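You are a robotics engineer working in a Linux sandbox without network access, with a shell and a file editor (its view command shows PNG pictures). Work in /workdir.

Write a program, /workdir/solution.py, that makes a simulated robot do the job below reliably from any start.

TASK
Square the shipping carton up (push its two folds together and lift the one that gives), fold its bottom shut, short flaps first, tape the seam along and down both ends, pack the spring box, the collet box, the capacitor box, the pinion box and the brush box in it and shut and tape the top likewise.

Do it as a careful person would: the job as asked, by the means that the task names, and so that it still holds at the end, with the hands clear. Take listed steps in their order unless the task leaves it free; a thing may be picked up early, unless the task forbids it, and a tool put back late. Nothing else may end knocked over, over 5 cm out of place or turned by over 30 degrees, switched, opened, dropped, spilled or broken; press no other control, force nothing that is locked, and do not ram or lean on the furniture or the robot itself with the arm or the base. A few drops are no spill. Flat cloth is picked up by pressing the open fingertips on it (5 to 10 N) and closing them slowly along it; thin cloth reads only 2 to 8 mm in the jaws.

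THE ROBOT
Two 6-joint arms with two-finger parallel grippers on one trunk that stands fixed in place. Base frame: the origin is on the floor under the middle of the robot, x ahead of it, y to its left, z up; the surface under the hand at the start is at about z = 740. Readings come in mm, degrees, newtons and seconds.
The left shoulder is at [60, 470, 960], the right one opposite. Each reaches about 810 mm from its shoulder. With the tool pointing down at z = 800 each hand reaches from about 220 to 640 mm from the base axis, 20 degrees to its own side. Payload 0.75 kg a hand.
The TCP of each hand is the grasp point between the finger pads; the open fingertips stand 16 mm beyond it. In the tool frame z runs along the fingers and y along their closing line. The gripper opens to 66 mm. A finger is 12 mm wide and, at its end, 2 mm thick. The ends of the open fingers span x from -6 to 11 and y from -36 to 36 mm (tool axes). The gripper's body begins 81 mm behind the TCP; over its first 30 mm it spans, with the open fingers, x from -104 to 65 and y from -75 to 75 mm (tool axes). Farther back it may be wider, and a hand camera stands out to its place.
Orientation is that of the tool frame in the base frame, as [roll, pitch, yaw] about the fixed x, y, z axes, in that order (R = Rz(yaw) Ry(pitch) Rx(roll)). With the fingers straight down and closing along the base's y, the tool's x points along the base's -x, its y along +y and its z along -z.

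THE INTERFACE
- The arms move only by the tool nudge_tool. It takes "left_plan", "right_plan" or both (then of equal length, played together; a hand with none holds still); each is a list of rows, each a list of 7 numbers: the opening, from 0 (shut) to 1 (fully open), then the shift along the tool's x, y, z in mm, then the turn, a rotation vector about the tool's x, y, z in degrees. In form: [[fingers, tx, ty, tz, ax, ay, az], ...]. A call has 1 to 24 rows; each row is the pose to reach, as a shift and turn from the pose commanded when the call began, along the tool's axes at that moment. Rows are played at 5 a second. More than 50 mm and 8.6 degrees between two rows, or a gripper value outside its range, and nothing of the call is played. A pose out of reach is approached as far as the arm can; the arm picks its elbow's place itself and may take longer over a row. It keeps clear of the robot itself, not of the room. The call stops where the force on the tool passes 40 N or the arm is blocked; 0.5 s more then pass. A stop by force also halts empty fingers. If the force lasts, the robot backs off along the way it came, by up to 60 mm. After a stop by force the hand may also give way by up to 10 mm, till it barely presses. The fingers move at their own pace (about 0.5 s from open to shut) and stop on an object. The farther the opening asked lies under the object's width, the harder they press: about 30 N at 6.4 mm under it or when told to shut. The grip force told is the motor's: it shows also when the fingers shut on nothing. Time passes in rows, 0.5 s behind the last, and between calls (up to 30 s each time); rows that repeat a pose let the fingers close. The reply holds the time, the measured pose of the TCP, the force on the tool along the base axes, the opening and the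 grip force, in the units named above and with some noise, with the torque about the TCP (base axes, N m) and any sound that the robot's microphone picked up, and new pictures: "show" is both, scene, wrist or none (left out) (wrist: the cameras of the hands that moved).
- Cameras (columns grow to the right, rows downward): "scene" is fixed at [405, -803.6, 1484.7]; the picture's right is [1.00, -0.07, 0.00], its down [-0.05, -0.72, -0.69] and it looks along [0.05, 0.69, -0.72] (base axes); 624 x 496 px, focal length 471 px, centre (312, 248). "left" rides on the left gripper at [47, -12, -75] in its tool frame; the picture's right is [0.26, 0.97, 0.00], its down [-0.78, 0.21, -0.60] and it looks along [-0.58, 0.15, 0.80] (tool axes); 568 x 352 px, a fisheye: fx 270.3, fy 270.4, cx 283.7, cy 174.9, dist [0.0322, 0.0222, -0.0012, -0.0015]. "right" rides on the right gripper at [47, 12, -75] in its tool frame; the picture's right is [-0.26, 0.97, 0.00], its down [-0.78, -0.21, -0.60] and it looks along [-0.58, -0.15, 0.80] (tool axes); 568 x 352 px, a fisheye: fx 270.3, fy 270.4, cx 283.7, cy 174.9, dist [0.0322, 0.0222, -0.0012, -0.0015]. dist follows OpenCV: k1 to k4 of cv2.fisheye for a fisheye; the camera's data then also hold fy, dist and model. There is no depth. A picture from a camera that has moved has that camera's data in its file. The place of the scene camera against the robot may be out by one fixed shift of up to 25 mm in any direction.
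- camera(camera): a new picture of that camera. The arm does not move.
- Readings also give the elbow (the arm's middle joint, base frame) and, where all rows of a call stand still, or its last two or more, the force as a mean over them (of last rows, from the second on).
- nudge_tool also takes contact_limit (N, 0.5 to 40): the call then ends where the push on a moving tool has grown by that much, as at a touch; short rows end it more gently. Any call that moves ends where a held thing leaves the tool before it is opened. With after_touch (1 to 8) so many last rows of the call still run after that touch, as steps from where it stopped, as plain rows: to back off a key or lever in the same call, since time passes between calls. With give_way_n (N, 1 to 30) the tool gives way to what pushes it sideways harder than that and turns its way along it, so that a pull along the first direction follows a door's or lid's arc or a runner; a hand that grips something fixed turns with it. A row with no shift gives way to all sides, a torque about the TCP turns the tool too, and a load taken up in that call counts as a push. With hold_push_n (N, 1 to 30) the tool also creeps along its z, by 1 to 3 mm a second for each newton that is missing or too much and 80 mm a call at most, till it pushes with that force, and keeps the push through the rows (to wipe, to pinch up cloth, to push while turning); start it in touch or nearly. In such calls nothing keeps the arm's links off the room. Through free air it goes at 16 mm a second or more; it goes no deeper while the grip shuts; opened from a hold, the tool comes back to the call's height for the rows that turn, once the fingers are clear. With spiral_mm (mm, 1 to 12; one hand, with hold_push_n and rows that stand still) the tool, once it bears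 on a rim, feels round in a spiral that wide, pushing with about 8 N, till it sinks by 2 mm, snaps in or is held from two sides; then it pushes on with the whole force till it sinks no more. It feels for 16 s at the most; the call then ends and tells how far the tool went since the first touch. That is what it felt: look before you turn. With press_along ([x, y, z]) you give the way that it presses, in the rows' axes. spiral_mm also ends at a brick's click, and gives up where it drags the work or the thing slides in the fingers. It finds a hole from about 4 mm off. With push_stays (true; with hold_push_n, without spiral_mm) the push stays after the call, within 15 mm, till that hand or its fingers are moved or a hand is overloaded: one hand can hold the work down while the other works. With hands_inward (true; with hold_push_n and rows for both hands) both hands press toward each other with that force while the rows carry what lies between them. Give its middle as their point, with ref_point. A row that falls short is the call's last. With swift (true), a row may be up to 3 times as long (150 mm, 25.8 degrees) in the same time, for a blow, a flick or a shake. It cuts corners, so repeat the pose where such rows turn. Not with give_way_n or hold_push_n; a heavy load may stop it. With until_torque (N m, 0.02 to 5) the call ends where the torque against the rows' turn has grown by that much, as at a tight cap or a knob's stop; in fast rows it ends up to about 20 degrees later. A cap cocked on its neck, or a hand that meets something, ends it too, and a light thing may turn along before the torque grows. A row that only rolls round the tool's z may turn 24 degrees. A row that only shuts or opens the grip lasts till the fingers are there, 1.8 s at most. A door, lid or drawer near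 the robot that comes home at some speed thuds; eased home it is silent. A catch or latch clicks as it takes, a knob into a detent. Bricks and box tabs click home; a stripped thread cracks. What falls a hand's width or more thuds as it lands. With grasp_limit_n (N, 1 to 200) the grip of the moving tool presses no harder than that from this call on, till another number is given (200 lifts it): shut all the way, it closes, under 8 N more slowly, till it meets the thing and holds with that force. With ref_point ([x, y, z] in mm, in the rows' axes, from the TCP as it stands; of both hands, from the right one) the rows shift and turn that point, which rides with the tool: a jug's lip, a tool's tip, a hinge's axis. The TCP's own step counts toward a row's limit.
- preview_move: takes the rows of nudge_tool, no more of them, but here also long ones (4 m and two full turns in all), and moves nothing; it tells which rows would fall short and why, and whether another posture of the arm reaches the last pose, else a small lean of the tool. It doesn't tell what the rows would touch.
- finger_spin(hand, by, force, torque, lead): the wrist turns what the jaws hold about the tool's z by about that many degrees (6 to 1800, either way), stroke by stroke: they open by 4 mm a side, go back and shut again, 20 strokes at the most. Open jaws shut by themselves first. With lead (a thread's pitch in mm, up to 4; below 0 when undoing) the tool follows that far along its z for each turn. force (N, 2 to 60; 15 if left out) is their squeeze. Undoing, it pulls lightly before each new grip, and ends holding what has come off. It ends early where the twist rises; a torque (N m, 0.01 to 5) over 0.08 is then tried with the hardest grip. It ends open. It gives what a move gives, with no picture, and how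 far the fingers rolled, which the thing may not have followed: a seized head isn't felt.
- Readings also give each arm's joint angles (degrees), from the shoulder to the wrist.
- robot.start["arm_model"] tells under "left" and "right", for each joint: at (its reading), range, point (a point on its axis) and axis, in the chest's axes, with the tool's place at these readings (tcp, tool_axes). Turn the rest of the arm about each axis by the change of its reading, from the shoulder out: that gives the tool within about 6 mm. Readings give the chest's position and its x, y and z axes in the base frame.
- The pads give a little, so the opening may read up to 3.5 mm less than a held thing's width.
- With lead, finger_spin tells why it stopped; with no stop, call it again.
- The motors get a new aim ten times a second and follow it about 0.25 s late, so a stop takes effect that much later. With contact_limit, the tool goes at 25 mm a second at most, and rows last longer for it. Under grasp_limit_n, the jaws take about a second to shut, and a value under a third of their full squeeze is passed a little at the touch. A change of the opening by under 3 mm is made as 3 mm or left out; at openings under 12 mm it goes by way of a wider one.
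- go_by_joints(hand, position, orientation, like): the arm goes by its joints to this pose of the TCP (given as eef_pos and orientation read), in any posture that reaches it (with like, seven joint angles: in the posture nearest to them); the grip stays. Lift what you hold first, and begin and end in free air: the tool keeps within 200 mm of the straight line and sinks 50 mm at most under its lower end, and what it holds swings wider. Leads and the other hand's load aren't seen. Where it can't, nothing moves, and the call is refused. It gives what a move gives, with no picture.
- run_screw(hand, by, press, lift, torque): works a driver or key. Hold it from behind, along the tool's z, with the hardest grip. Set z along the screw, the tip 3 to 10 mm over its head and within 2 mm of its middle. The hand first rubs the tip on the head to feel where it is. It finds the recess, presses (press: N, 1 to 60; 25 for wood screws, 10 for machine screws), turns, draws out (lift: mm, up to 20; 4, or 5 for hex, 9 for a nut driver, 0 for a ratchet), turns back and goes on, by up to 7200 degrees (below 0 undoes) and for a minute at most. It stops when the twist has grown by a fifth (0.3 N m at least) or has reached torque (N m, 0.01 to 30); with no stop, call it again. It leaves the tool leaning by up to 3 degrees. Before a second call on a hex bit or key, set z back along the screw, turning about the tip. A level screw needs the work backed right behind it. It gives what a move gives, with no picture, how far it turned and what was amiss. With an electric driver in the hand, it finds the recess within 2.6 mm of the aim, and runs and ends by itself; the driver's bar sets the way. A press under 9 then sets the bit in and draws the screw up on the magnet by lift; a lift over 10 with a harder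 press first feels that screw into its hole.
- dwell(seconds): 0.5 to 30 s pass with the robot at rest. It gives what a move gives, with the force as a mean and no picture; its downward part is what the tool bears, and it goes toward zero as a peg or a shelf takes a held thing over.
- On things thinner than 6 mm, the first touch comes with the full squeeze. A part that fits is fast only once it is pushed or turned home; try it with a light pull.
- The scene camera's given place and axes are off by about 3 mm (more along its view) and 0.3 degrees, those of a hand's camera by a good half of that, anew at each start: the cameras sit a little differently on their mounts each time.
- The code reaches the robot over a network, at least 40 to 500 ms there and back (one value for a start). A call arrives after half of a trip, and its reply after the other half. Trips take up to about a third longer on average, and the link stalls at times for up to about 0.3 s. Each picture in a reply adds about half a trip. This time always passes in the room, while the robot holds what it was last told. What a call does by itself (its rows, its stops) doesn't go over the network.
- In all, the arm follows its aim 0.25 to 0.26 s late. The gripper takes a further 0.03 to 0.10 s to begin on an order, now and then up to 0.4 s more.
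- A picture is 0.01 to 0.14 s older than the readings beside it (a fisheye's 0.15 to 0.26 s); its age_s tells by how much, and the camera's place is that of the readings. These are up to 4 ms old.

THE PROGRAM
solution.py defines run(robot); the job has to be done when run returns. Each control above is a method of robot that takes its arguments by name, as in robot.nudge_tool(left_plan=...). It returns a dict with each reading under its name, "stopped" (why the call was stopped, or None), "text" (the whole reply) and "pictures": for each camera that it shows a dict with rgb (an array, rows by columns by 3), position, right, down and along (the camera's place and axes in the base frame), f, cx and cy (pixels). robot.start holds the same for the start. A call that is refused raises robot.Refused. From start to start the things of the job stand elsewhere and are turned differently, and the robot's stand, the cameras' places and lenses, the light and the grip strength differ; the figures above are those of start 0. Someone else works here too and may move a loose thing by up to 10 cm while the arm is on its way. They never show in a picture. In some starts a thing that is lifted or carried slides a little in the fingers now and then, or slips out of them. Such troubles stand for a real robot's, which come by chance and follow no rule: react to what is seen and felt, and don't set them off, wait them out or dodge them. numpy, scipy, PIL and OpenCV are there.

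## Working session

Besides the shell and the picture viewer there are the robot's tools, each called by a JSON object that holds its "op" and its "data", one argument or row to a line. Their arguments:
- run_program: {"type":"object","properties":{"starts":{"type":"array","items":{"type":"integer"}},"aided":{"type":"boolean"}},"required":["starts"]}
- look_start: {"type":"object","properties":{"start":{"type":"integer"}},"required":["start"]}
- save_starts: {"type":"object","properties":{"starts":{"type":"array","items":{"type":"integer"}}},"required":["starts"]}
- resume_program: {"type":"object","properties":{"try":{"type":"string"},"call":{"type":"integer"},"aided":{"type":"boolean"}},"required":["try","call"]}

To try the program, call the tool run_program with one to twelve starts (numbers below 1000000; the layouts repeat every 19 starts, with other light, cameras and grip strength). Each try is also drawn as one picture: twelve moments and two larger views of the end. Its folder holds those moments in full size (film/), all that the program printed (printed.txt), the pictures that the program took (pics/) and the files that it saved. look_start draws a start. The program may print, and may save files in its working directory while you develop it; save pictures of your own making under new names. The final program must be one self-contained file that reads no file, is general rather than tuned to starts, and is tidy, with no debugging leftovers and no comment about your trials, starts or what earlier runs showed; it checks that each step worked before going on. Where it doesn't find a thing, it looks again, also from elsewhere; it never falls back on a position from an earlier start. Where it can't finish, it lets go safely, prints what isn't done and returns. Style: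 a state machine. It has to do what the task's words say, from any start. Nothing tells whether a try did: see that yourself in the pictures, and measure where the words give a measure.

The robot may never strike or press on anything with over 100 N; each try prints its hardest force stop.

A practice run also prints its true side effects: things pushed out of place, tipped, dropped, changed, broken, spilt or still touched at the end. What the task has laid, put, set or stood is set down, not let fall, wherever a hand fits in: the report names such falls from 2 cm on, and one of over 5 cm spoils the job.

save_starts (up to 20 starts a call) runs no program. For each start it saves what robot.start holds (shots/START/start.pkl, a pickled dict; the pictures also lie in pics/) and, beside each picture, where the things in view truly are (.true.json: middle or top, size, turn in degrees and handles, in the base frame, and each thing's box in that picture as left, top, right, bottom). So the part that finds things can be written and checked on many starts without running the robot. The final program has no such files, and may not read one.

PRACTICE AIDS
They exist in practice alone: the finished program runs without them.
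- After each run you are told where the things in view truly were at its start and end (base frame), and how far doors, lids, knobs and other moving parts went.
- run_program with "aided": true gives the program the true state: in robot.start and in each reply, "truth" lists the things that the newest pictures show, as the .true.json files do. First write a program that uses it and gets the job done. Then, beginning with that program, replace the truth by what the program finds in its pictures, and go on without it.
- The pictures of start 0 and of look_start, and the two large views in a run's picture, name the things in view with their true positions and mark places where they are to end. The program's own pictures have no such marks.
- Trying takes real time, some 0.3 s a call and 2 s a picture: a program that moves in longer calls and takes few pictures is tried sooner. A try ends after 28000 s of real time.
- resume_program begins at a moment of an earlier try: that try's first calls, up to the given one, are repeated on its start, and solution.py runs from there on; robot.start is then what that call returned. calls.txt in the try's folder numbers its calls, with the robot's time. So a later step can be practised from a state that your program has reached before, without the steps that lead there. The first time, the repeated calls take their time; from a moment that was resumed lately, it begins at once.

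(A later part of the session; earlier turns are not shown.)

```bash
cd /workdir; cat src/10_geometry.py src/15_things.py
```

```text
"""Squares a flat shipping carton, closes and tapes its bottom, packs five boxes and closes and tapes its top.

Lengths are in mm, angles in degrees, forces in N; places are in the base frame unless a name says otherwise.
"""
import itertools
from collections import Counter, namedtuple
from contextlib import suppress

import cv2
import numpy as np
from scipy import ndimage, optimize
from scipy.spatial.transform import Rotation

X, Y, Z = np.eye(3)
NO_PUSH = np.zeros(3)
TABLE = 740.0


class Setback(Exception):
    """A step did not work out."""


class Blocked(Setback):
    """The robot stopped a move."""


class Unreachable(Setback):
    """An arm cannot take a pose."""


# ---------------------------------------------------------------- geometry

def sin(angle):
    return np.sin(np.radians(angle))


def cos(angle):
    return np.cos(np.radians(angle))


def wrap(angle, period=360.0):
    return (angle + period / 2) % period - period / 2


def norm(v):
    return float(np.linalg.norm(v))


def unit(v):
    return np.asarray(v, float) / norm(v)


def heading(angle):
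    return np.array([cos(angle), sin(angle), 0.0])


def azimuth(v):
    return float(np.degrees(np.arctan2(v[1], v[0])))


def turn(axis, angle):
    """The matrix of a turn about a unit axis."""
    x, y, z = axis
    k = np.array([[0, -z, y], [z, 0, -x], [-y, x, 0]])
    return np.eye(3) + sin(angle) * k + (1 - cos(angle)) * k @ k


def from_vector(v):
    return Rotation.from_rotvec(v, degrees=True).as_matrix()


def to_vector(matrix):
    return Rotation.from_matrix(matrix).as_rotvec(degrees=True)


def axes(z, x):
    """The frame with this z axis whose x axis comes nearest to x."""
    z = unit(z)
    x = unit(x - z * (z @ x))
    return np.column_stack([x, np.cross(z, x), z])


class Pose(namedtuple("Pose", "p R")):
    """A place and three axes. The place of a hand is the point between its fingertips."""

    def __add__(self, shift):
        return Pose(self.p + shift, self.R)

    def __sub__(self, shift):
        return Pose(self.p - shift, self.R)

    def __matmul__(self, other):
        return Pose(self.at(other.p), self.R @ other.R)

    def at(self, local):
        return self.p + np.asarray(local, float) @ self.R.T

    def local(self, points):
        return (np.asarray(points, float) - self.p) @ self.R

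    def inverse(self):
        return Pose(-self.p @ self.R, self.R.T)

    def back(self, distance):
        return self - distance * self.R[:, 2]

    def turned(self, axis, angle, about=None):
        about = self.p if about is None else about
        spin = turn(axis, angle)
        return Pose(about + spin @ (self.p - about), spin @ self.R)

    def rolled(self, angle):
        return self.turned(self.R[:, 2], angle)

    def toward(self, other, share):
        return Pose(self.p + share * (other.p - self.p), self.R @ from_vector(share * to_vector(self.R.T @ other.R)))

    def angle_to(self, other):
        return norm(to_vector(self.R.T @ other.R))


Block = namedtuple("Block", "pose half")


def gap(block, points):
    """How far points lie outside a block."""
    outside = np.abs(block.pose.local(points)) - block.half
    return np.linalg.norm(np.maximum(outside, 0), axis=-1) + np.minimum(outside.max(-1), 0)


def upright(place, yaw):
    return Pose(np.asarray(place, float), turn(Z, yaw))


# ---------------------------------------------------------------- the things

class Carton(namedtuple("Carton", "pose shear bends")):
    """A tube of four walls with a flap at either end of each.

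    The pose is that of the tube's middle, with x along the long walls and z toward the flaps that are worked on.
    The shear is the angle from the long walls to the short ones. Walls count from the short one at +x round z;
    the bends are those of their flaps at +z, then at -z, inward from the wall's plane.
    """

    LENGTH, WIDTH, HEIGHT, FLAP, BOARD = 220.0, 150.0, 97.0, 75.0, 4.0
    ON_FLAPS, ON_BOTTOM = 124.0, 50.5
    FAR, LEFT, NEAR, RIGHT = range(4)

    def corner(self, end, side):
        return self.pose.at(end * self.LENGTH / 2 * X + side * self.WIDTH / 2 * heading(self.shear))

    def width(self, wall):
        return self.LENGTH if wall % 2 else self.WIDTH

    def wall(self, wall):
        """The frame in the middle of a wall: y points outward, z as the carton's."""
        outward = heading([self.shear - 90, 90, self.shear + 90, 270][wall])
        middle = (1 if wall < 2 else -1) * (self.WIDTH / 2 * heading(self.shear) if wall % 2 else self.LENGTH / 2 * X)
        return self.pose @ Pose(middle + outward * self.BOARD / 2, axes(Z, np.cross(outward, Z)))

    def flap(self, flap, bend=None):
        """The frame in the middle of a flap's crease: y points outward, z to the free edge."""
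        bend = self.bends[flap] if bend is None else bend
        end = turn(Y, 0 if flap < 4 else 180)
        crease = self.HEIGHT / 2 - (0 if flap % 2 else self.BOARD)
        return self.wall(flap % 4) @ Pose(end @ Z * crease, end @ turn(X, bend))

    def bent(self, flaps, bend):
        return self._replace(bends=tuple(bend if i in flaps else old for i, old in enumerate(self.bends)))

    def moved(self, pose):
        return self._replace(pose=pose)

    def sheared(self, shear):
        """The carton at another shear, with its right wall where it is."""
        other = self._replace(shear=float(shear))
        return other.moved(other.pose + self.wall(self.RIGHT).p - other.wall(self.RIGHT).p)

    @property
    def yaw(self):
        return azimuth(self.pose.R[:, 0])

    @property
    def lid(self):
        """The frame in the middle of the shut flaps' outer face."""
        return self.pose.back(-self.HEIGHT / 2 - self.BOARD / 2)

    @property
    def lying(self):
        return abs(self.pose.R[2, 2]) < 0.5

    @property
    def has_bottom(self):
        return self.bends[5] == 90

    def settled(self):
        """The carton lowered or raised onto the table."""
        lowest = min(block.pose.p[2] - np.abs(block.pose.R[2]) @ block.half for block in self.blocks()[:4 if self.lying else 12])
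        return self.moved(self.pose + (TABLE - lowest) * Z)

    def blocks(self):
        walls = [Block(self.wall(i), np.array([self.width(i), self.BOARD, self.HEIGHT]) / 2) for i in range(4)]
        return walls + [Block(self.flap(i).back(-self.FLAP / 2), np.array([self.width(i % 4) - 6, self.BOARD, self.FLAP]) / 2)
                        for i in range(8)]


class Box(namedtuple("Box", "pose size")):
    """A small box; its z axis is the one that points up."""

    @staticmethod
    def shapes(name):
        """A box on the table: lying flat, on its side and on end."""
        sizes = [np.array(BOXES[name], float)[order] for order in ([0, 1, 2], [0, 2, 1], [1, 2, 0])]
        return [Box(upright([0, 0, TABLE + size[2] / 2], 0), size) for size in sizes]

    def moved(self, pose):
        return self._replace(pose=pose)

    def blocks(self):
        return [Block(self.pose, self.size / 2)]

    def grip(self, quarter, lean, skew=0):
        """A hand's pose in the box's frame; the wrist leans away from the camera's side."""
        place = np.array([-min(max(lean - 5, 0), 10) * (quarter % 2 == 0), 0, self.size[2] / 2 - 13])
        return upright(np.zeros(3), 90 * quarter + skew) @ Pose(place, axes(X * sin(lean) - Z * cos(lean), X))


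class Gun(namedtuple("Gun", "pose")):
    """The tape gun, in a frame whose x runs from the handle to the roller and whose z is along the roller."""

    ON_SIDE, WEIGHT = 29.0, 5.0
    ROLLER, ROLLER_RADIUS = np.array([141.5, -50.5, 0]), 12.0
    BALLS = np.array([[42, 8, 0, 58], [130, -45, 0, 32], [-40, -17, 0, 25], [-130, -17, 0, 25]], float)

    def moved(self, pose):
        return self._replace(pose=pose)

    def blocks(self):
        """The coloured parts: the handle, and the roll as eight slices."""
        roll = [Block(self.pose @ upright([37, 11, 2], 22.5 * i), np.array([51.0, 10.1, 24])) for i in range(8)]
        return [Block(self.pose @ upright([-89.5, -15.5, 1], 0), np.array([64.0, 10, 18]))] + roll

    @staticmethod
    def grip(slope):
        """The hand's pose in the gun's frame."""
        return Pose(np.array([-50.0, -17, -10]), axes(X * cos(slope) - Z * sin(slope), X))

    def bulk(self):
        return self.blocks()[:1] + [Block(self.pose @ upright([60, 0, 0], 0), np.array([94.0, 63, 29]))]


BOXES = {"spring": (60, 40, 26), "collet": (70, 42, 30), "capacitor": (66, 46, 32), "pinion": (50, 50, 36),
         "brush": (56, 36, 24)}
```

```bash
cd /workdir; cat src/20_arms.py
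```

```text
# ---------------------------------------------------------------- the arms

Goal = namedtuple("Goal", "pose grip push", defaults=(None, NO_PUSH))


class Arm:
    """Kinematics and state of one arm, with a model of its soft, sticky joints.

    Poses and joint angles are the true ones: the robot's readings plus the offsets that calibration has found.
    """

    UPPER, FORE, HAND, TIP, CRANK = 305.94, 300.0, 216.0, 16.0, 11.31
    LOW = np.array([-173, -102, 6, -173, -103, -173.0])
    HIGH = np.array([173, 68, 175, 173, 124, 173.0])
    STRETCH = 601.0
    BENCH = Block(upright([-200, 0, 400], 0), np.array([390.0, 700, 435]))
    TABLE_TOP = Block(upright([600, 0, TABLE - 50], 0), np.array([400.0, 900, 50]))
    STIFFNESS = np.radians([85, 265, 227, 48, 70, 25])
    FRICTION = np.array([0.30, 0.30, 0.45, 0.2, 0.17, 0.33])
    DRAG = np.array([0, 0.055, 0, 0, 0, 0])
    SAG = np.array([0, 0.19, 0.14, 1.4, 0.65, 0])
    FINGER_BALLS = np.array([[0, 30, -12, 12], [0, -30, -12, 12], [0, 35, -55, 26], [0, -35, -55, 26]], float)
    BODY_BALLS = np.array([[0, -56, -110, 21], [0, 56, -110, 21], [0, -28, -110, 24], [0, 28, -110, 24], [51, 0, -100, 17],
                           [-82, 0, -135, 27], [-45, 0, -135, 18], [0, 0, -145, 38], [0, 0, -216, 48]], float)
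    HAND_BALLS = np.vstack([FINGER_BALLS, BODY_BALLS])

    def __init__(self, name, reply):
        self.name = name
        side = 1 if name == "left" else -1
        self.shoulder = np.array([60.0, 470.0 * side, 960.0])
        self.signs = np.array([-side, 1, 1, -side, 1, -side], float)
        self.offsets, self.base = np.zeros(6), np.zeros(3)
        self.read(reply)
        self.grip = 1.0
        self.load, self.contact = None, np.zeros(3)
        self.cargo = np.zeros((0, 4))
        self.rest()

    def read(self, reply):
        tool = Rotation.from_euler("xyz", reply[self.name + "_orientation"], degrees=True).as_matrix()
        self.told = Pose(np.array(reply[self.name + "_eef_pos"], float), tool).back(-self.TIP)
        self.joints = np.delete(np.array(reply[self.name + "_joint angles"], float), 2) + self.offsets
        self.opening = reply[self.name + "_opening"]

    def as_told(self, joints):
        """The pose that the robot takes the hand to have at these true joint angles."""
        return self.forward(joints - self.offsets) - self.base

    @property
    def correction(self):
        """What turns the robot's idea of a pose near the hand into the true one."""
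        return self.forward(self.joints) @ self.as_told(self.joints).inverse()

    @property
    def pose(self):
        return self.correction @ self.told

    def calibrate(self, offsets, base):
        """Adds to the joints' offsets and to the shift of the arm's base."""
        self.offsets, self.joints, self.aim = self.offsets + offsets, self.joints + offsets, self.aim + offsets
        self.base, self.shoulder = self.base + base, self.shoulder + base

    def rest(self):
        """Takes the measured pose for the commanded one, as the robot does after a stop."""
        self.sent, self.aim, self.push = self.told, self.joints.copy(), NO_PUSH
        self.drift, self.trim, self.synced = np.zeros(6), np.zeros(6), False

    @property
    def target(self):
        return self.forward(self.aim)

    def chain(self, joints):
        """The hand's pose, and a point and the direction of every joint's axis."""
        q = joints * self.signs
        waist = turn(Z, q[0])
        elbow = self.shoulder + waist @ turn(Y, q[1] + self.CRANK) @ Z * self.UPPER
        fore = waist @ turn(Y, q[1] + q[2] - 90)
        wrist = elbow + fore[:, 0] * self.FORE
        twisted = fore @ turn(X, q[3])
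        bent = twisted @ turn(Y, q[4])
        hand = Pose(wrist + bent[:, 0] * self.HAND, bent @ turn(X, q[5]) @ turn(Y, 90))
        points = np.array([self.shoulder, self.shoulder, elbow, wrist, wrist, wrist])
        ways = np.array([Z, waist[:, 1], waist[:, 1], fore[:, 0], twisted[:, 1], bent[:, 0]])
        return hand, points, ways * self.signs[:, None]

    def forward(self, joints):
        return self.chain(joints)[0]

    def slack(self, pose):
        """How much farther out the wrist could be; the shoulder's range shortens a low reach."""
        wrist = pose.back(self.HAND).p - self.shoulder
        rise = 90 - self.CRANK - self.HIGH[1] + 0.5 - azimuth([norm(wrist[:2]), wrist[2]])
        return min(self.STRETCH, (self.UPPER + self.FORE) * cos(max(rise, 0))) - norm(wrist)

    def postures(self, pose):
        """Both sets of joint angles that give a pose, whatever the joints' ranges."""
        wrist = pose.back(self.HAND).p - self.shoulder
        span = min(norm(wrist), self.UPPER + self.FORE - 0.5)
        rise = np.degrees(np.arccos((self.UPPER ** 2 + span ** 2 - self.FORE ** 2) / (2 * self.UPPER * span)))
        knee = np.degrees(np.arccos((self.UPPER ** 2 + self.FORE ** 2 - span ** 2) / (2 * self.UPPER * self.FORE)))
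        arm = [azimuth(wrist), azimuth([wrist[2], norm(wrist[:2])]) - rise - self.CRANK, 180 - knee + self.CRANK]
        m = (turn(Z, arm[0]) @ turn(Y, arm[1] + arm[2] - 90)).T @ pose.R @ turn(Y, -90)
        twist, roll = azimuth([-m[2, 0], m[1, 0]]), azimuth([m[0, 2], m[0, 1]])
        bend = np.degrees(np.arccos(np.clip(m[0, 0], -1, 1)))
        return [np.array(arm + wrist_joints) * self.signs
                for wrist_joints in ([twist, bend, roll], [wrap(twist + 180), -bend, wrap(roll + 180)])]

    def margin(self, joints):
        return float(min((joints - self.offsets - self.LOW).min(), (self.HIGH + self.offsets - joints).min()))

    def within_reach(self, pose):
        """The pose, leant toward the shoulder as far as the arm's length demands."""
        axis = np.cross(pose.R[:, 2], pose.p - self.shoulder)
        for lean in range(70):
            leant = pose.turned(unit(axis), lean) if lean else pose
            if self.slack(leant) >= 0:
                return leant
        raise Unreachable(f"the {self.name} arm is too short")

    def solve(self, pose, near=None):
        """Joint angles for a pose: those nearest to `near`, or those with the wrist bent forward."""
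        options = self.postures(self.within_reach(pose))
        joints = options[0] if near is None else min(options, key=lambda q: np.abs(q - near).sum())
        if self.margin(joints) < -12:
            raise Unreachable(f"the {self.name} arm's joints end before {np.round(joints)}")
        return np.clip(joints, self.LOW + self.offsets, self.HIGH + self.offsets)

    def room(self, poses, blocks):
        """How far the hand's body keeps from blocks."""
        centres = np.array([pose.at(self.BODY_BALLS[:, :3]) for pose in poses])
        return min((gap(block, centres) - self.BODY_BALLS[:, 3]).min() for block in blocks)

    def ease(self, poses, blocks=()):
        """How far the arm keeps from its limits and from blocks along a way, and the joint angles to begin with."""
        way = poses[:1]
        for pose in poses[1:]:
            count = int(max(way[-1].angle_to(pose) / 12, norm(pose.p - way[-1].p) / 50)) + 1
            way += [way[-1].toward(pose, (i + 1) / count) for i in range(count)]
        spare = min(10 + min(self.slack(pose) for pose in way) / 3, 2 * self.room(way, [self.BENCH, self.TABLE_TOP, *blocks]))
        options = [self.postures(self.within_reach(pose)) for pose in way]
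        results = []
        for first in options[0]:
            joints, worst = first, spare
            for pair in options:
                after = min(pair, key=lambda q: np.abs(q - joints).sum())
                worst = min(worst, self.margin(after) + 8, abs(after[4]) - 10, (70 - np.abs(after - joints).max()) / 1.5)
                joints = after
            results.append((min(worst, 25) - (first[4] < 0), first))
        return max(results, key=lambda result: result[0])

    def torques(self, joints, place, force):
        """Joint torques (N m) that a force at a place makes."""
        _, points, ways = self.chain(joints)
        return np.einsum("ij,ij->i", np.cross(place - points, force), ways) / 1000

    def command(self, joints, push):
        """The pose to command so that the arm comes to these joint angles and pushes with this force."""
        hand, points, ways = self.chain(joints)
        weights = [((points[2] + points[3]) / 2, 8.8, 3), (hand.back(156).p, 7.8, 6), ((points[1] + points[2]) / 2, 7.8, 2)]
        gravity = sum(self.torques(joints, place, -weight * Z) * (np.arange(6) < count) for place, weight, count in weights)
        effort = self.torques(joints, hand.at(self.contact), push)
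        if self.load is not None:
            effort = effort + self.torques(joints, hand.at(self.load[1]), self.load[0] * Z)
        friction = (self.FRICTION + self.DRAG * np.abs(gravity)) * self.drift
        return self.as_told(joints - self.SAG * gravity + effort / self.STIFFNESS + friction + self.trim)

    def balls(self, joints, laden=True):
        """Spheres (x, y, z, radius) that enclose the hand, what it holds and the arm."""
        hand, points, _ = self.chain(joints)
        local = np.vstack([self.HAND_BALLS, self.cargo]) if laden else self.HAND_BALLS
        links = np.vstack([np.linspace(points[1], points[2], 5)[2:-1], np.linspace(points[2], points[3], 6)[:-1]])
        return np.vstack([np.column_stack([hand.at(local[:, :3]), local[:, 3]]), np.column_stack([links, np.full(len(links), 48)])])


class Rig:
    """Moves both arms."""

    READY = np.array([5, -25, 105, 0, 85, 0.0])

    def __init__(self, robot):
        self.robot = robot
        self.left, self.right = self.arms = Arm("left", robot.start), Arm("right", robot.start)
        self.obstacles = lambda: []
        self.rips = 0

    def call(self, control, **arguments):
        reply = getattr(self.robot, control)(**arguments)
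        if "left_eef_pos" in reply:
            for arm in self.arms:
                arm.read(reply)
        self.rips += sum(line.count("rip") for line in reply["text"].splitlines() if line.startswith("heard"))
        return reply

    def wait(self, seconds):
        self.call("dwell", seconds=seconds)

    def play(self, tracks, **options):
        """Runs tracks {arm: [(joints, grip, push), ...]} of equal length."""
        rows = {arm: [] for arm in tracks}
        for knots in zip(*tracks.values()):
            steps = {}
            for arm, (joints, grip, push) in zip(tracks, knots):
                arm.drift = np.clip(arm.drift + (joints - arm.aim) / 0.2, -1, 1)
                arm.aim, arm.grip, arm.push = joints, grip, push
                steps[arm] = (rows[arm][-1][0] if rows[arm] else arm.sent), arm.command(joints, push)
            parts = max(int(max(norm(a.back(Arm.TIP).p - b.back(Arm.TIP).p) / 46, a.angle_to(b) / 8.3)) + 1
                        for a, b in steps.values())
            for arm, (a, b) in steps.items():
                rows[arm] += [(a.toward(b, (i + 1) / parts), arm.grip) for i in range(parts)]
        count = len(next(iter(rows.values())))
        chunk = -(-count // -(-count // 24))
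        for first in range(0, count, chunk):
            plans = {}
            for arm in tracks:
                origin = arm.sent.back(Arm.TIP)
                part = rows[arm][first:first + chunk]
                plans[arm.name + "_plan"] = [[float(v) for v in (grip, *origin.local(pose.back(Arm.TIP).p),
                                                                 *to_vector(origin.R.T @ pose.R))] for pose, grip in part]
                arm.sent = part[-1][0]
            reply = self.call("nudge_tool", **plans, **options)
            if reply["stopped"] or "would meet" in reply["text"]:
                for arm in tracks:
                    arm.rest()
                raise Blocked(reply["stopped"] or "the arms would meet")
            if "out of reach" in reply["text"]:
                for arm in tracks:
                    arm.synced = False

    def move(self, ways, step=25.0, sweep=6.0, **options):
        """Takes hands along straight lines through {arm: goal or goals}, `step` mm and `sweep` degrees a row."""
        ways = {arm: [g if isinstance(g, Goal) else Goal(g) for g in (way if isinstance(way, list) else [way])]
                for arm, way in ways.items()}
        legs = max(len(way) for way in ways.values())
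        last = {arm: Goal(arm.target, arm.grip, arm.push) for arm in ways}
        tracks = {arm: [] for arm in ways}
        for leg in range(legs):
            goals = {arm: way[min(leg, len(way) - 1)] for arm, way in ways.items()}
            goals = {arm: Goal(arm.within_reach(g.pose), last[arm].grip if g.grip is None else g.grip, g.push)
                     for arm, g in goals.items()}
            count = max(int(max(norm(g.pose.p - last[arm].pose.p) / step, g.pose.angle_to(last[arm].pose) / sweep,
                                norm(g.push - last[arm].push) / 4)) + 1 for arm, g in goals.items())
            shares = list(np.arange(1, count + 1) / count)
            if leg == legs - 1:
                shares[-1:] = [1 - 0.4 / count, 1 - 0.1 / count, 1]
            for arm, goal in goals.items():
                for share in shares:
                    near = tracks[arm][-1][0] if tracks[arm] else arm.aim
                    joints = arm.solve(last[arm].pose.toward(goal.pose, share), near)
                    if np.abs(joints - near).max() > 100:
                        raise Unreachable(f"the {arm.name} wrist would have to flip")
                    tracks[arm].append((joints, goal.grip, last[arm].push + share * (goal.push - last[arm].push)))
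            last = goals
        self.play(tracks, **options)

    def insist(self, stages, most):
        """Takes hands through stages {arm: goal}; a hand that falls behind pushes up to `most` harder than its goal says."""
        extra = dict.fromkeys(stages[0], 0.0)
        for goals in stages:
            for _ in range(3):
                self.move({arm: goal._replace(push=goal.push + extra[arm] * unit(goal.push)) for arm, goal in goals.items()}, step=8)
                lags = {arm: (arm.target.p - arm.pose.p) @ unit(goal.push) for arm, goal in goals.items()}
                self.note(np.array(list(extra.values())))
                extra = {arm: np.clip(extra[arm] + 0.2 * lag, -2, most) for arm, lag in lags.items()}
                if max(lags.values()) < 6:
                    break

    def jaws(self, grips, rows=4, **options):
        self.play({arm: [(arm.aim, grip, arm.push)] * rows for arm, grip in grips.items()}, **options)

    def settle(self, arms, tolerance=2.0, rounds=3):
        """Makes up for what the joints' friction has left of the way; for hands in free air."""
        for _ in range(rounds):
            astray = [arm for arm in arms if norm(arm.pose.p - arm.target.p) > tolerance]
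            if not astray:
                return
            for arm in astray:
                levers = np.array([arm.torques(arm.aim, arm.pose.p, force)[:3] for force in np.eye(3)]) * np.radians(1000)
                error = np.r_[np.linalg.solve(levers.T @ levers + 0.3 * np.eye(3), levers.T @ (arm.target.p - arm.pose.p)), 0, 0, 0]
                error[np.abs(error) < 0.05] = 0
                onward = error * arm.drift > 0.5 * np.abs(error)
                arm.trim = np.clip(arm.trim + np.where(onward, error, 0.3 * error), -1.5, 1.5)
                arm.drift = np.where(error != 0, np.sign(error), arm.drift)
            self.play({arm: [(arm.aim, arm.grip, arm.push)] * 2 for arm in astray})

    def sync(self, arm, joints):
        """Goes to nearby joint angles by an absolute order, after which the commanded pose is known again."""
        arm.drift, arm.trim = np.sign(joints - arm.aim), np.zeros(6)
        pose = arm.command(joints, NO_PUSH)
        try:
            reply = self.call("go_by_joints", hand=arm.name, position=pose.back(Arm.TIP).p.tolist(),
                              orientation=Rotation.from_matrix(pose.R).as_euler("xyz", degrees=True).tolist(),
                              like=np.insert(joints - arm.offsets, 2, 0).tolist())
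        except self.robot.Refused:
            return
        if reply["stopped"]:
            arm.rest()
            raise Blocked(reply["stopped"])
        arm.sent, arm.aim, arm.push, arm.synced = pose, joints, NO_PUSH, True

    def clearance(self, arm, joints, blocks):
        """How far the arm keeps from the table, the other arm and each block."""
        balls = arm.balls(joints)
        other = self.arms[arm is self.left]
        theirs = other.balls(other.aim)
        gaps = [balls[:, 2] - TABLE - 45 - balls[:, 3],
                (np.linalg.norm(balls[:, None, :3] - theirs[:, :3], axis=2) - theirs[:, 3]).min(1) - balls[:, 3]]
        gaps += [gap(block, balls[:, :3]) - balls[:, 3] for block in blocks + [arm.BENCH]]
        return np.array([values.min() for values in gaps])

    def route(self, arm, joints):
        """Joint angles to pass on the way to `joints` so as to keep clear of everything."""
        def raised(q, height):
            pose = arm.forward(q) + height * Z
            try:
                return [arm.solve(pose, q)] if height else []
            except Unreachable:
                return []

        def worst(stops):
            samples = [a + (b - a) * share for a, b in zip(stops, stops[1:])
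                       for share in np.linspace(0, 1, int(np.abs(b - a).max() / 6) + 2)]
            return min((self.clearance(arm, q, blocks) - enough).min() for q in samples)

        blocks = self.obstacles()
        enough = np.minimum(np.minimum(self.clearance(arm, arm.aim, blocks), self.clearance(arm, joints, blocks)) - 3, 25)
        best, most = None, -np.inf
        for middle, height in itertools.product(([], [self.READY]), (0, 60, 130, 220)):
            stops = [arm.aim] + raised(arm.aim, height) + middle + raised(joints, height) + [joints]
            room = worst(stops)
            if room > most:
                best, most = stops, room
            if room >= 0:
                break
        return best

    def travel(self, arm, goal, grip=None, near=None, pace=7.0):
        """Takes a hand through free air to a pose or to joint angles."""
        joints = arm.solve(goal, near) if isinstance(goal, Pose) else goal
        stops = self.route(arm, joints)
        arm.trim = np.zeros(6)
        for a, b in zip(stops, stops[1:]):
            if a[4] * b[4] < 0:
                if grip not in (None, arm.grip):
                    self.jaws({arm: grip})
                self.sync(arm, b)
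                continue
            count = int(1.5 * (np.abs(b - a) * [1.8, 1.8, 1.6, 0.8, 1, 0.7]).max() / pace) + 2
            shares = (1 - cos(np.arange(1, count + 1) * 180 / count)) / 2
            self.play({arm: [(a + (b - a) * share, arm.grip if grip is None else grip, NO_PUSH) for share in shares]})
        if not arm.synced or np.abs(arm.joints - joints).max() > 8:
            self.sync(arm, joints)
        if np.abs(arm.joints - joints).max() > 8:
            raise Blocked(f"the {arm.name} arm did not get there")

    def begin(self, arm, ways, grip=None, avoid=(), enough=25):
        """Takes a hand to the start of the easiest of {choice: poses}, earlier ones winning ties; gives the choice."""
        rated = {choice: arm.ease(poses, avoid) for choice, poses in ways.items()}
        choice = max(rated, key=lambda c: min(rated[c][0], enough))
        if rated[choice][0] < -8:
            raise Unreachable(f"the {arm.name} arm finds no way to do that there")
        self.travel(arm, ways[choice][0], grip, near=rated[choice][1])
        return choice
```

```bash
cd /workdir; cat src/30_vision.py
```

```text
# ---------------------------------------------------------------- pictures

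def ramp(value, low, high):
    return np.clip((value - low) / (high - low), 0, 1)


def cast(blocks, origin, rays):
    """For each ray, the distance to the first block that it meets, that block's number and the normal there."""
    turns = np.array([block.pose.R for block in blocks], np.float32)
    starts = np.array([block.pose.local(origin) for block in blocks], np.float32)[:, :, None]
    halves = np.array([block.half for block in blocks], np.float32)[:, :, None]
    inverse = 1 / (turns.transpose(0, 2, 1) @ rays.T.astype(np.float32) + np.float32(1e-9))
    middle, spread = -starts * inverse, halves * np.abs(inverse)
    enter = (middle - spread).max(1)
    enter[(enter > (middle + spread).min(1)) | (enter < 0)] = 1e6
    first, each = enter.argmin(0), np.arange(len(rays))
    return enter[first, each], first, turns[first, :, (middle - spread)[first, :, each].argmax(1)]


class View:
    """A picture, its camera, and the maps of colour that tell the things apart.

    The camera lies off its given pose by a shift and a turn `x`, which are known to within `spread`.
    """

    HUES = {"brush": (6, 0.22), "pinion": (45, 0.33), "spring": (84, 0.24), "collet": (146, 0.1), "capacitor": (232, 0.1),
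            "tape": (62, 0.42)}
    FINGER = np.array([[8, -1, 2], [8, 5, 2], [31, -1, -58], [31, 26, -58], [33, -1, -80], [33, 38, -80]], float)

    def __init__(self, name, picture, correction, arms):
        self.name = name
        given = Pose(np.array(picture["position"], float), axes(picture["along"], np.array(picture["right"], float)))
        self.pose = self.given = correction @ given
        self.x, self.spread = np.zeros(6), np.repeat((0.7, 0.07) if name == "scene" else (1.5, 0.35), 3)
        self.focal = np.array([picture["f"], picture.get("fy", picture["f"])], float)
        self.centre = np.array([picture["cx"], picture["cy"]], float) - 0.5
        self.warp = None if picture.get("dist") is None else np.r_[1, picture["dist"]][::-1]
        rgb = np.asarray(picture["rgb"], np.float32)
        self.size = np.array(rgb.shape[1::-1])
        red, green, blue = np.log(cv2.GaussianBlur(rgb, (0, 0), 0.7) + 12).transpose(2, 0, 1)
        self.light, self.chroma = (red + green + blue) / 3, np.dstack([red - green, green - blue])
        self.clear = self.unhidden(arms)
        self.table, self.tints = np.array([0.18, 0.15]), {}

    def make(self, x):
        return Pose(self.given.p + x[:3], from_vector(x[3:]) @ self.given.R)

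    def adjust(self, x):
        self.x, self.pose = x, self.make(x)

    def project(self, points, pose=None):
        local = (pose or self.pose).local(points)
        if self.warp is None:
            return self.centre + self.focal * local[..., :2] / np.maximum(local[..., 2:], 1)
        radius = np.hypot(local[..., :1], local[..., 1:2]) + 1e-9
        angle = np.arctan2(radius, local[..., 2:])
        return self.centre + self.focal * local[..., :2] / radius * angle * np.polyval(self.warp, np.minimum(angle, 1.5) ** 2)

    def rays(self, pixels):
        flat = (pixels - self.centre) / self.focal
        radius = np.hypot(flat[:, :1], flat[:, 1:]) + 1e-9
        angle = np.arctan(radius)
        for _ in range(0 if self.warp is None else 5):
            angle = radius / np.polyval(self.warp, np.minimum(angle, 1.5) ** 2)
        return np.hstack([flat / radius * np.sin(angle), np.cos(angle)]) @ self.pose.R.T

    def unhidden(self, arms):
        """1 where no part of the robot is in the picture."""
        clear = np.ones(self.size[::-1], np.float32)
        for arm in arms:
            if arm.name == self.name:
                for side in (1, -1):
                    corners = (self.FINGER + Y * arm.opening / 2) * [1, side, 1]
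                    corners = arm.pose.at(np.vstack([corners, corners * [-1, 1, 1]]))
                    points = np.linspace(corners[:, None], corners, 6).reshape(-1, 3)
                    cv2.fillConvexPoly(clear, cv2.convexHull(self.project(points).astype(np.int32)), 0)
                continue
            for *place, radius in arm.balls(arm.joints, laden=False):
                if self.pose.local(place)[2] > radius:
                    pixel = self.project(place)
                    cv2.circle(clear, pixel.astype(int), int(self.focal[0] * (radius + 6) / self.pose.local(place)[2]), 0, -1)
        return clear

    def at(self, image, pixels, beyond=cv2.BORDER_REPLICATE):
        pixels = np.asarray(pixels, np.float32)
        return cv2.remap(image, pixels.reshape(-1, *pixels.shape[-2:]), None, cv2.INTER_LINEAR,
                         borderMode=beyond).reshape(pixels.shape[:-1] + image.shape[2:])

    def shows(self, pixels):
        return self.at(self.clear, pixels, cv2.BORDER_CONSTANT) > 0.99

    def table_chroma(self, covers):
        """The chroma at places on the table that look bare."""
        points = np.array(list(itertools.product(range(380, 620, 10), range(-600, 330, 10), [TABLE])))
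        pixels = self.project(points)
        bare = self.shows(pixels)
        if covers:
            bare &= cast([Block(block.pose, block.half + 15) for block in covers], self.pose.p, self.rays(pixels))[0] > 1e5
        chroma = self.at(self.chroma, pixels)[bare]
        return chroma[(chroma.min(1) > 0.06) & (chroma.max(1) < 0.45)]

    def tint(self, kind):
        """How much each pixel has the colour of a kind of thing: 0 for not at all, 1 or more for plainly."""
        if kind not in self.tints:
            chroma = self.chroma - self.table
            if kind == "carton":
                tint = ramp(chroma @ [-0.5, 1], 0.01, 0.13) * ramp(chroma[..., 0], -0.4, -0.25)
            elif kind == "gun":
                tint = np.maximum(self.tint("brush hue"), self.tint("tape hue"))
            elif kind in BOXES:
                tint = np.maximum(self.tint(kind + " hue"), self.tint("glare"))
            elif kind in ("table", "glare"):
                unlike = np.linalg.norm(chroma, axis=2)
                light = self.light - np.median(self.light[unlike <= max(0.05, unlike.min())])
                tint = ramp(unlike, 0.12, 0.06) * ramp(light, -0.8, -0.5) if kind == "table" else ramp(unlike, 0.07, 0.15) * ramp(light, 0, 0.15)
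            else:
                hue, least = self.HUES[kind.split()[0]]
                a, b = (chroma + [0.17, 0.13]).transpose(2, 0, 1)
                tint = 3 * ramp(np.hypot(a, b), least, least + 0.48) * ramp(np.abs(wrap(np.degrees(np.arctan2(b, a)) - hue)), 26, 16)
                tint = cv2.morphologyEx(tint, cv2.MORPH_CLOSE, np.ones((3, 3)))
            self.tints[kind] = tint.astype(np.float32)
        return self.tints[kind]


# ---------------------------------------------------------------- fitting shapes to pictures

Edges = namedtuple("Edges", "block local pixel normal outline")


def places(blocks, number, local):
    origins, turns = np.array([block.pose.p for block in blocks]), np.array([block.pose.R * block.half for block in blocks])
    return origins[number] + np.einsum("nij,nj->ni", turns[number], local)


def edge_points(blocks, spacing):
    """Points on all edges: the block's number, the place as a share of its half size and the edge's direction."""
    rows = []
    for (number, block), axis in itertools.product(enumerate(blocks), range(3)):
        count = int(2 * block.half[axis] / spacing)
        along = np.outer((2 * np.arange(count) + 1) / max(count, 1) - 1, np.eye(3)[axis])
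        for a, b in itertools.product((1, -1), repeat=2):
            local = along + [(0, a, b), (a, 0, b), (a, b, 0)][axis]
            rows.append(np.column_stack([np.full(count, number), local, np.tile(block.pose.R[:, axis], (count, 1))]))
    rows = np.vstack(rows)
    return rows[:, 0].astype(int), rows[:, 1:4], rows[:, 4:]


def edges_in(view, kind, blocks, covers=(), masked=True):
    """The points where a view should show a thing's outline, with the normal outward, or a carton's inner edges."""
    number, local, direction = edge_points(blocks, 9 if kind == "carton" else 5)
    points = places(blocks, number, local)
    pixel = view.project(points)
    keep = np.flatnonzero(view.shows(pixel) if masked else view.pose.local(points)[:, 2] > 0)
    depth = cast(blocks + list(covers), view.pose.p, view.rays(pixel[keep]))[0]
    keep = keep[depth > np.linalg.norm(points[keep] - view.pose.p, axis=1) - 2]
    tangent = view.project(points[keep] + direction[keep]) - pixel[keep]
    normal = tangent[:, ::-1] * [1, -1] / (np.linalg.norm(tangent, axis=1, keepdims=True) + 1e-9)
    beside = pixel[keep] + np.array([-3.5, -0.7, 0.7, 3.5])[:, None, None] * normal
    depth, _, face = cast(blocks, view.pose.p, view.rays(beside.reshape(-1, 2)))
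    depth, face = depth.reshape(4, len(keep)), face.reshape(4, len(keep), 3)
    hit = depth < 1e5
    outline = (hit[0] == hit[1]) & (hit[2] == hit[3]) & (hit[1] != hit[2])
    inner = hit.all(0) & ((np.abs((face[0] * face[3]).sum(1)) < 0.87) | (np.abs(depth[1] - depth[2]) > 25))
    useful = outline | inner & (kind == "carton")
    normal[hit[3] & outline] *= -1
    return Edges(number[keep][useful], local[keep][useful], pixel[keep][useful], normal[useful], outline[useful])


def contrasts(view, kind, edges, reach):
    """How strongly the picture shows each edge at each whole offset along its normal, from -reach to reach."""
    if not len(edges.block):
        return np.zeros((0, 2 * reach + 1))
    across = np.arange(-reach - 3, reach + 4)[:, None] * edges.normal[:, None]
    along = np.array([-1.5, 0, 1.5])[:, None, None, None] * (edges.normal[:, None, ::-1] * [1, -1])
    pixels = edges.pixel[:, None] + across + along

    def drop(image, weights):
        return ndimage.correlate1d(view.at(image, pixels).mean(0), weights, axis=1)[:, 3:-3]

    outline = drop(view.tint(kind), [0.25, 0.35, 0.4, 0, -0.4, -0.35, -0.25])
    inner = np.tanh(np.abs(drop(view.light, [0.1, 0.35, 0.55, 0, -0.55, -0.35, -0.1])) / 0.25)
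    shown = ndimage.minimum_filter1d(view.shows(pixels[1]), 5, axis=1)[:, 3:-3]
    return np.where(edges.outline[:, None], np.maximum(outline, 0), 0.8 * inner) * shown


def evidence(views, kind, thing, covers=()):
    """For each point on a thing's edges: its block, whether it is on the outline, and whether its view confirms it."""
    blocks = thing.blocks()
    edges = [edges_in(view, kind, blocks, covers) for view in views]
    confirmed = [contrasts(view, kind, found, 2).max(1) > 0.3 for view, found in zip(views, edges)]
    return np.concatenate([e.block for e in edges]), np.concatenate([e.outline for e in edges]), np.concatenate(confirmed)


def support(views, kind, thing, covers=()):
    """The share of a thing's outline that the views confirm. A scrap counts for little, the gun's handle for half."""
    block, outline, confirmed = evidence(views, kind, thing, covers)
    parts = [outline & (block == 0), outline & (block > 0)] if kind == "gun" else [outline]
    return np.mean([confirmed[part].sum() / (part.sum() + 5) for part in parts])


def merit(views, carton, covers):
    """How many of the pictures' edges a carton explains, less those that it claims in vain."""
    edges = [edges_in(view, "carton", carton.blocks(), covers) for view in views]
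    return sum((np.minimum(contrasts(view, "carton", found, 3).max(1), 0.8) - 0.35) @ np.where(found.outline, 1, 0.5)
               for view, found in zip(views, edges))


def fit(views, kind, make, spread, reaches, covers=()):
    """Adjusts a thing and the cameras till its edges lie on those in the pictures.

    `make` builds the thing from numbers that are 0 to within `spread`; edges are sought within `reaches` pixels.
    """
    count = len(spread)
    spread = np.concatenate([spread] + [view.spread for view in views])
    x = np.concatenate([np.zeros(count)] + [view.x for view in views])
    for reach in reaches:
        shapes = [make(x[:count] + step).blocks() for step in np.vstack([np.zeros(count), 0.1 * np.eye(count)])]
        slopes, misses, weights = [], [], []
        for index, view in enumerate(views):
            edges = edges_in(view, kind, shapes[0], covers)
            points = [places(shape, edges.block, edges.local) for shape in shapes]
            moved = [view.project(p) for p in points[1:]]
            moved += [view.project(points[0], view.make(view.x + step)) for step in 0.1 * np.eye(6)]
            slope = np.zeros((len(edges.block), len(x)))
            slope[:, np.r_[:count, count + 6 * index + np.arange(6)]] = ((moved - edges.pixel) * edges.normal).sum(2).T / 0.1
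            offsets, seen = np.arange(-reach, reach + 1), contrasts(view, kind, edges, reach)
            best = (np.minimum(seen, 0.8 + 0.2 * seen) * np.exp(-(offsets / reach) ** 2)).argmax(1)
            strength = seen[np.arange(len(best)), best]
            peak = np.maximum(seen - 0.5 * strength[:, None], 0) * (np.abs(offsets - offsets[best, None]) <= 2)
            slopes.append(slope)
            misses.append(peak @ offsets / (peak.sum(1) + 1e-9))
            weights.append(ramp(strength, 0.15, 0.6) * np.where(edges.outline, 1, 0.5))
        slopes, misses, weights = np.vstack(slopes), np.concatenate(misses), np.concatenate(weights)
        change, scale = np.zeros(len(x)), max(reach / 4, 0.8)
        for tolerance in (2 * scale, scale, scale):
            trusted = slopes.T * weights / (1 + ((misses - slopes @ change) / tolerance) ** 2) / (1.5 * scale) ** 2
            change = np.linalg.solve(trusted @ slopes + np.diag(spread ** -2), trusted @ misses - x / spread ** 2)
        x = x + change
        for view, part in zip(views, x[count:].reshape(-1, 6)):
            view.adjust(part)
    return make(x[:count])


def search(views, kind, thing, radius, turns, count=3):
    """Slides and turns a thing over the table; gives it at the few places where its outline suits the views best."""
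    stride = 12 if kind == "carton" else 7
    steps = np.arange(-radius, radius + 1, stride)
    shifts = np.array(list(itertools.product(steps, steps, [0])), float)
    scores, turned = np.zeros((len(turns), len(shifts))), [thing.moved(thing.pose.turned(Z, angle)) for angle in turns]
    for view in views:
        blur = np.clip(0.6 * stride * view.focal[0] / norm(thing.pose.p - view.pose.p), 1.5, 7)
        tint = cv2.GaussianBlur(np.minimum(view.tint(kind), 1), (0, 0), blur)
        for score, option in zip(scores, turned):
            blocks = option.blocks()
            edges = edges_in(view, kind, blocks, masked=False)
            some = np.flatnonzero(edges.outline)[::edges.outline.sum() // 50 + 1]
            if len(some):
                pixels = view.project(places(blocks, edges.block[some], edges.local[some]) + shifts[:, None])
                inside, outside = (view.at(tint, pixels + side * 1.3 * blur * edges.normal[some]) for side in (-1, 1))
                score += ((inside - outside) * view.shows(pixels)).mean(1)
    found = []
    for _ in range(count):
        angle, place = np.unravel_index(scores.argmax(), scores.shape)
        found.append(turned[angle].moved(turned[angle].pose + shifts[place]))
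        scores[np.ix_(np.abs(np.array(turns) - turns[angle]) < 20, np.linalg.norm(shifts - shifts[place], axis=1) < 30)] = -9
    return found


def spots(views, kind, height):
    """Where patches of a thing's colour lie if they are at that height over the work area, the largest first."""
    found = []
    for view in views:
        _, _, stats, centres = cv2.connectedComponentsWithStats((view.tint(kind + " hue") * view.clear > 0.6).astype(np.uint8))
        rays = view.rays(centres[1:])
        distances = (height - view.pose.p[2]) / np.minimum(rays[:, 2], -0.01)
        found += zip(stats[1:, 4] * (distances / view.focal[0]) ** 2, view.pose.p + distances[:, None] * rays)
    chosen = []
    for area, place in sorted(found, key=lambda spot: -spot[0]):
        if area > 250 and 180 < place[0] < 850 and -850 < place[1] < 550 and all(norm(place - other) > 25 for other in chosen):
            chosen.append(place)
    return chosen


class Eyes:
    """Takes pictures and finds the things in them."""

    SURE, PLAIN, FAINT = 0.9, 0.8, 0.6

    def __init__(self, rig):
        self.rig = rig
        self.arms = {arm.name: arm for arm in rig.arms}
        self.scene_place = np.array(rig.robot.start["pictures"]["scene"]["position"], float)
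        self.scene_correction = upright(np.zeros(3), 0)
        self.table = {name: np.array([0.18, 0.15]) for name in ("scene", "left", "right")}

    def views(self, *names):
        views = []
        for name in names:
            picture = self.rig.call("camera", camera=name)["pictures"][name]
            view = View(name, picture, self.arms[name].correction if name in self.arms else self.scene_correction, self.rig.arms)
            view.table = self.table[name]
            views.append(view)
        return views

    def balance(self, views, covers):
        """Learns the table's colour as one camera shows it; the table is less yellow than a carton on it."""
        chroma = np.vstack([view.table_chroma(covers) for view in views])
        if len(chroma) > 100:
            yellow = chroma @ [-0.5, 1]
            self.table[views[0].name] = np.median(chroma[yellow <= np.percentile(yellow, 80 if covers else 55)], 0)
        for view in views:
            view.table, view.tints = self.table[view.name], {}

    def refine(self, views, kind, guess, covers=(), reaches=(14, 10, 7, 5, 3, 3)):
        """Fits a thing that rests on the table, starting from a guess; gives it and its support."""
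        spread, free = [25, 25, 12], []
        if kind == "carton" and guess.shear > 10:
            free = [flap for flap in range(4) if guess.bends[flap] != 90]
            spread += [0.7 if 90 in guess.bends else 12] + [15] * len(free)

        def make(x):
            thing = guess.moved(guess.pose.turned(Z, x[2]) + [x[0], x[1], 0])
            if len(x) > 3:
                bends = np.array(guess.bends)
                bends[free] += x[4:]
                thing = Carton(thing.pose, guess.shear + x[3], tuple(bends))
                thing = thing.settled() if thing.lying else thing
            return thing

        starts = [view.x for view in views]
        thing = fit(views, kind, make, spread, reaches, covers)
        share = support(views, kind, thing, covers)
        for view, start in zip(views, starts):
            view.adjust(start)
        return thing, share

    def locate(self, views, kind, guess, covers=(), radius=130, turns=range(-40, 41, 10)):
        """Finds a thing at or round the place where it is expected; gives it and its support."""
        best = self.refine(views, kind, guess, covers)
        for option in search(views, kind, guess, radius, turns) if best[1] < self.SURE else []:
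            best = max(best, self.refine(views, kind, option, covers), key=lambda result: result[1])
            if best[1] >= self.SURE:
                break
        return best

    def carton(self, views, guesses, covers):
        """Finds the carton as the guess that suits the views best, trying every bend of each flap; gives it and its support."""
        def worth(carton):
            return merit(views, carton, covers)

        def swept(carton):
            for flap in (1, 3, 0, 2) if carton.shear > 14 and not carton.lying else ():
                if carton.bends[flap] != 90 and (flap % 2 or min(carton.bends[1:4:2]) < 35):
                    carton = max([carton] + [carton.bent([flap], bend) for bend in np.arange(-92.0, 101, 8)], key=worth)
            return self.refine(views, "carton", carton, covers, (7, 5, 3, 3))

        best = swept(max((self.refine(views, "carton", guess, covers)[0] for guess in guesses), key=worth))
        for guess in guesses:
            if best[1] < self.PLAIN:
                best = max(best, swept(self.locate(views, "carton", guess, covers)[0]), key=lambda result: worth(result[0]))
        return best

    def free_places(self, views, covers):
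        """Places for a box: well inside the table's front and left edges, and clear of what is neither table nor known."""
        grid = np.mgrid[150:680:5, -450:600:5, TABLE:TABLE + 1].transpose(3, 1, 2, 0)[0]
        points, covers = grid.reshape(-1, 3), [Block(block.pose, block.half + 6) for block in covers]
        votes, steps, options = np.full(len(points), -0.05), np.arange(-800, 900, 5), []
        for view in views:
            pixels = view.project(points)
            bare = cast(covers, view.pose.p, view.rays(pixels))[0] > 1e5
            votes += (view.at(view.tint("table"), pixels) - 0.5) * view.shows(pixels) * bare
        for yaw in range(-24, 25, 2):
            outward = (points @ turn(Z, yaw))[:, :2] * [-1, 1]
            totals = np.histogram2d(*outward.T, steps, weights=votes * (points[:, 0] < 600))[0].cumsum(0).cumsum(1)
            corner = steps[1:][list(np.unravel_index(totals.argmax(), totals.shape))]
            options.append((totals.max(), (corner - outward).min(1).reshape(grid.shape[:2])))
        depth = max(options, key=lambda option: option[0])[1]
        unknown = ndimage.binary_opening((votes.reshape(depth.shape) < -0.25) & (depth > 15), np.ones((5, 5)))
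        free = (depth > 42) & ~ndimage.binary_dilation(unknown, np.hypot(*np.mgrid[-70:71:5, -70:71:5]) <= 70)
        return grid[::3, ::3][free[::3, ::3] & (grid[::3, ::3, 0] < 600)]

    def tape_is_whole(self, views, carton):
        return True

    def find(self, views, kind, shapes, covers):
        """Finds a box or the gun by its colour, as one of its shapes, the first by preference; gives it and its support."""
        best = None, 0.0
        colour, radius, turns = ("tape", 63, range(-180, 180, 12)) if kind == "gun" else (kind, 21, range(0, 180, 15))
        for shape in shapes:
            free = [place for place in spots(views, colour, shape.pose.p[2]) if all(gap(block, place) > 5 for block in covers)]
            for place in free[:8]:
                for option in search(views, kind, shape.moved(Pose(place, shape.pose.R)), radius, turns, 2):
                    thing, share = self.refine(views, kind, option, covers, (7, 5, 3, 3))
                    best = max(best, (thing, share - 0.15 * (shape is not shapes[0])), key=lambda result: result[1])
                if best[1] >= self.SURE:
                    return best
            if best[1] >= self.PLAIN:
                break
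        return best

    def register(self, view, carton):
        """Finds a hand camera's pose from the carton that it shows."""
        view.spread = np.repeat([15, 4.0], 3)
        for right, down in itertools.product((0, 5, -5), repeat=2):
            view.adjust(np.r_[0, 0, 0, view.given.R @ [right, down, 0]])
            fit([view], "carton", lambda x: carton, [], (32, 28, 20, 14, 10, 7, 5, 3, 3))
            if support([view], "carton", carton) > self.PLAIN:
                return True
        return False

    def calibrate(self, scene, carton, shots):
        """Finds the errors of the scene camera and of the arms from views of the flat carton: {arm: [(joints, view)]}."""
        scene.spread = np.array([0.1, 0.1, 12, 0.15, 0.15, 0.05])
        guess = carton
        carton = fit([scene], "carton", lambda x: guess.moved(guess.pose.turned(Z, x[2]) + [x[0], x[1], 0]), [25, 25, 12], (7, 5, 3, 3))
        for arm, taken in shots.items():
            self.balance([view for _, view in taken], carton.blocks())
        shots = {arm: [shot for shot in taken if self.register(shot[1], carton)] for arm, taken in shots.items()}
        if min(len(taken) for taken in shots.values()) < 4:
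            raise Setback("the hand cameras do not show the carton well")
        spread = np.r_[12, 12, np.tile([1, 0.7, 0.8, 2.5, 2.5, 3, 4, 4, 3], 2)]

        def misses(x):
            rows = [x / spread]
            for (arm, taken), errors in zip(shots.items(), x[2:].reshape(2, 9)):
                for joints, view in taken:
                    camera = (arm.forward(joints + errors[:6]) + errors[6:]) @ arm.forward(joints).inverse() @ view.given
                    error = camera @ view.pose.inverse()
                    rows += [(error.at(carton.pose.p) - carton.pose.p - [x[0], x[1], 0]) / 1.5, to_vector(error.R) / 0.5]
            return np.concatenate(rows)

        x = optimize.least_squares(misses, np.zeros(len(spread)), loss="soft_l1", f_scale=2).x
        for arm, errors in zip(shots, x[2:].reshape(2, 9)):
            arm.calibrate(errors[:6], errors[6:])
        shift = np.r_[x[:2], 0]
        self.scene_correction = (scene.pose + shift) @ scene.given.inverse() @ self.scene_correction
        return carton.moved(carton.pose + shift)

    def held_gun(self, views, hold, covers):
        """The hand's pose in the frame of the gun that it holds, and the support for it."""
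        hand, starts, results = self.arms["right"].pose, [view.x for view in views], []
        for pivot in (0, 14, -14, 28):
            def make(x):
                return Gun(hand @ Pose(x[:3], from_vector(x[3:] + pivot * Y)) @ hold.inverse())

            gun = fit(views, "gun", make, [8, 2, 8, 4, 10, 4], (20, 14, 10, 7, 5, 3, 3), covers)
            results.append((gun.pose.inverse() @ hand, support(views, "gun", gun, covers)))
            for view, start in zip(views, starts):
                view.adjust(start)
            if results[-1][1] > self.PLAIN:
                break
        return max(results, key=lambda result: result[1])
```

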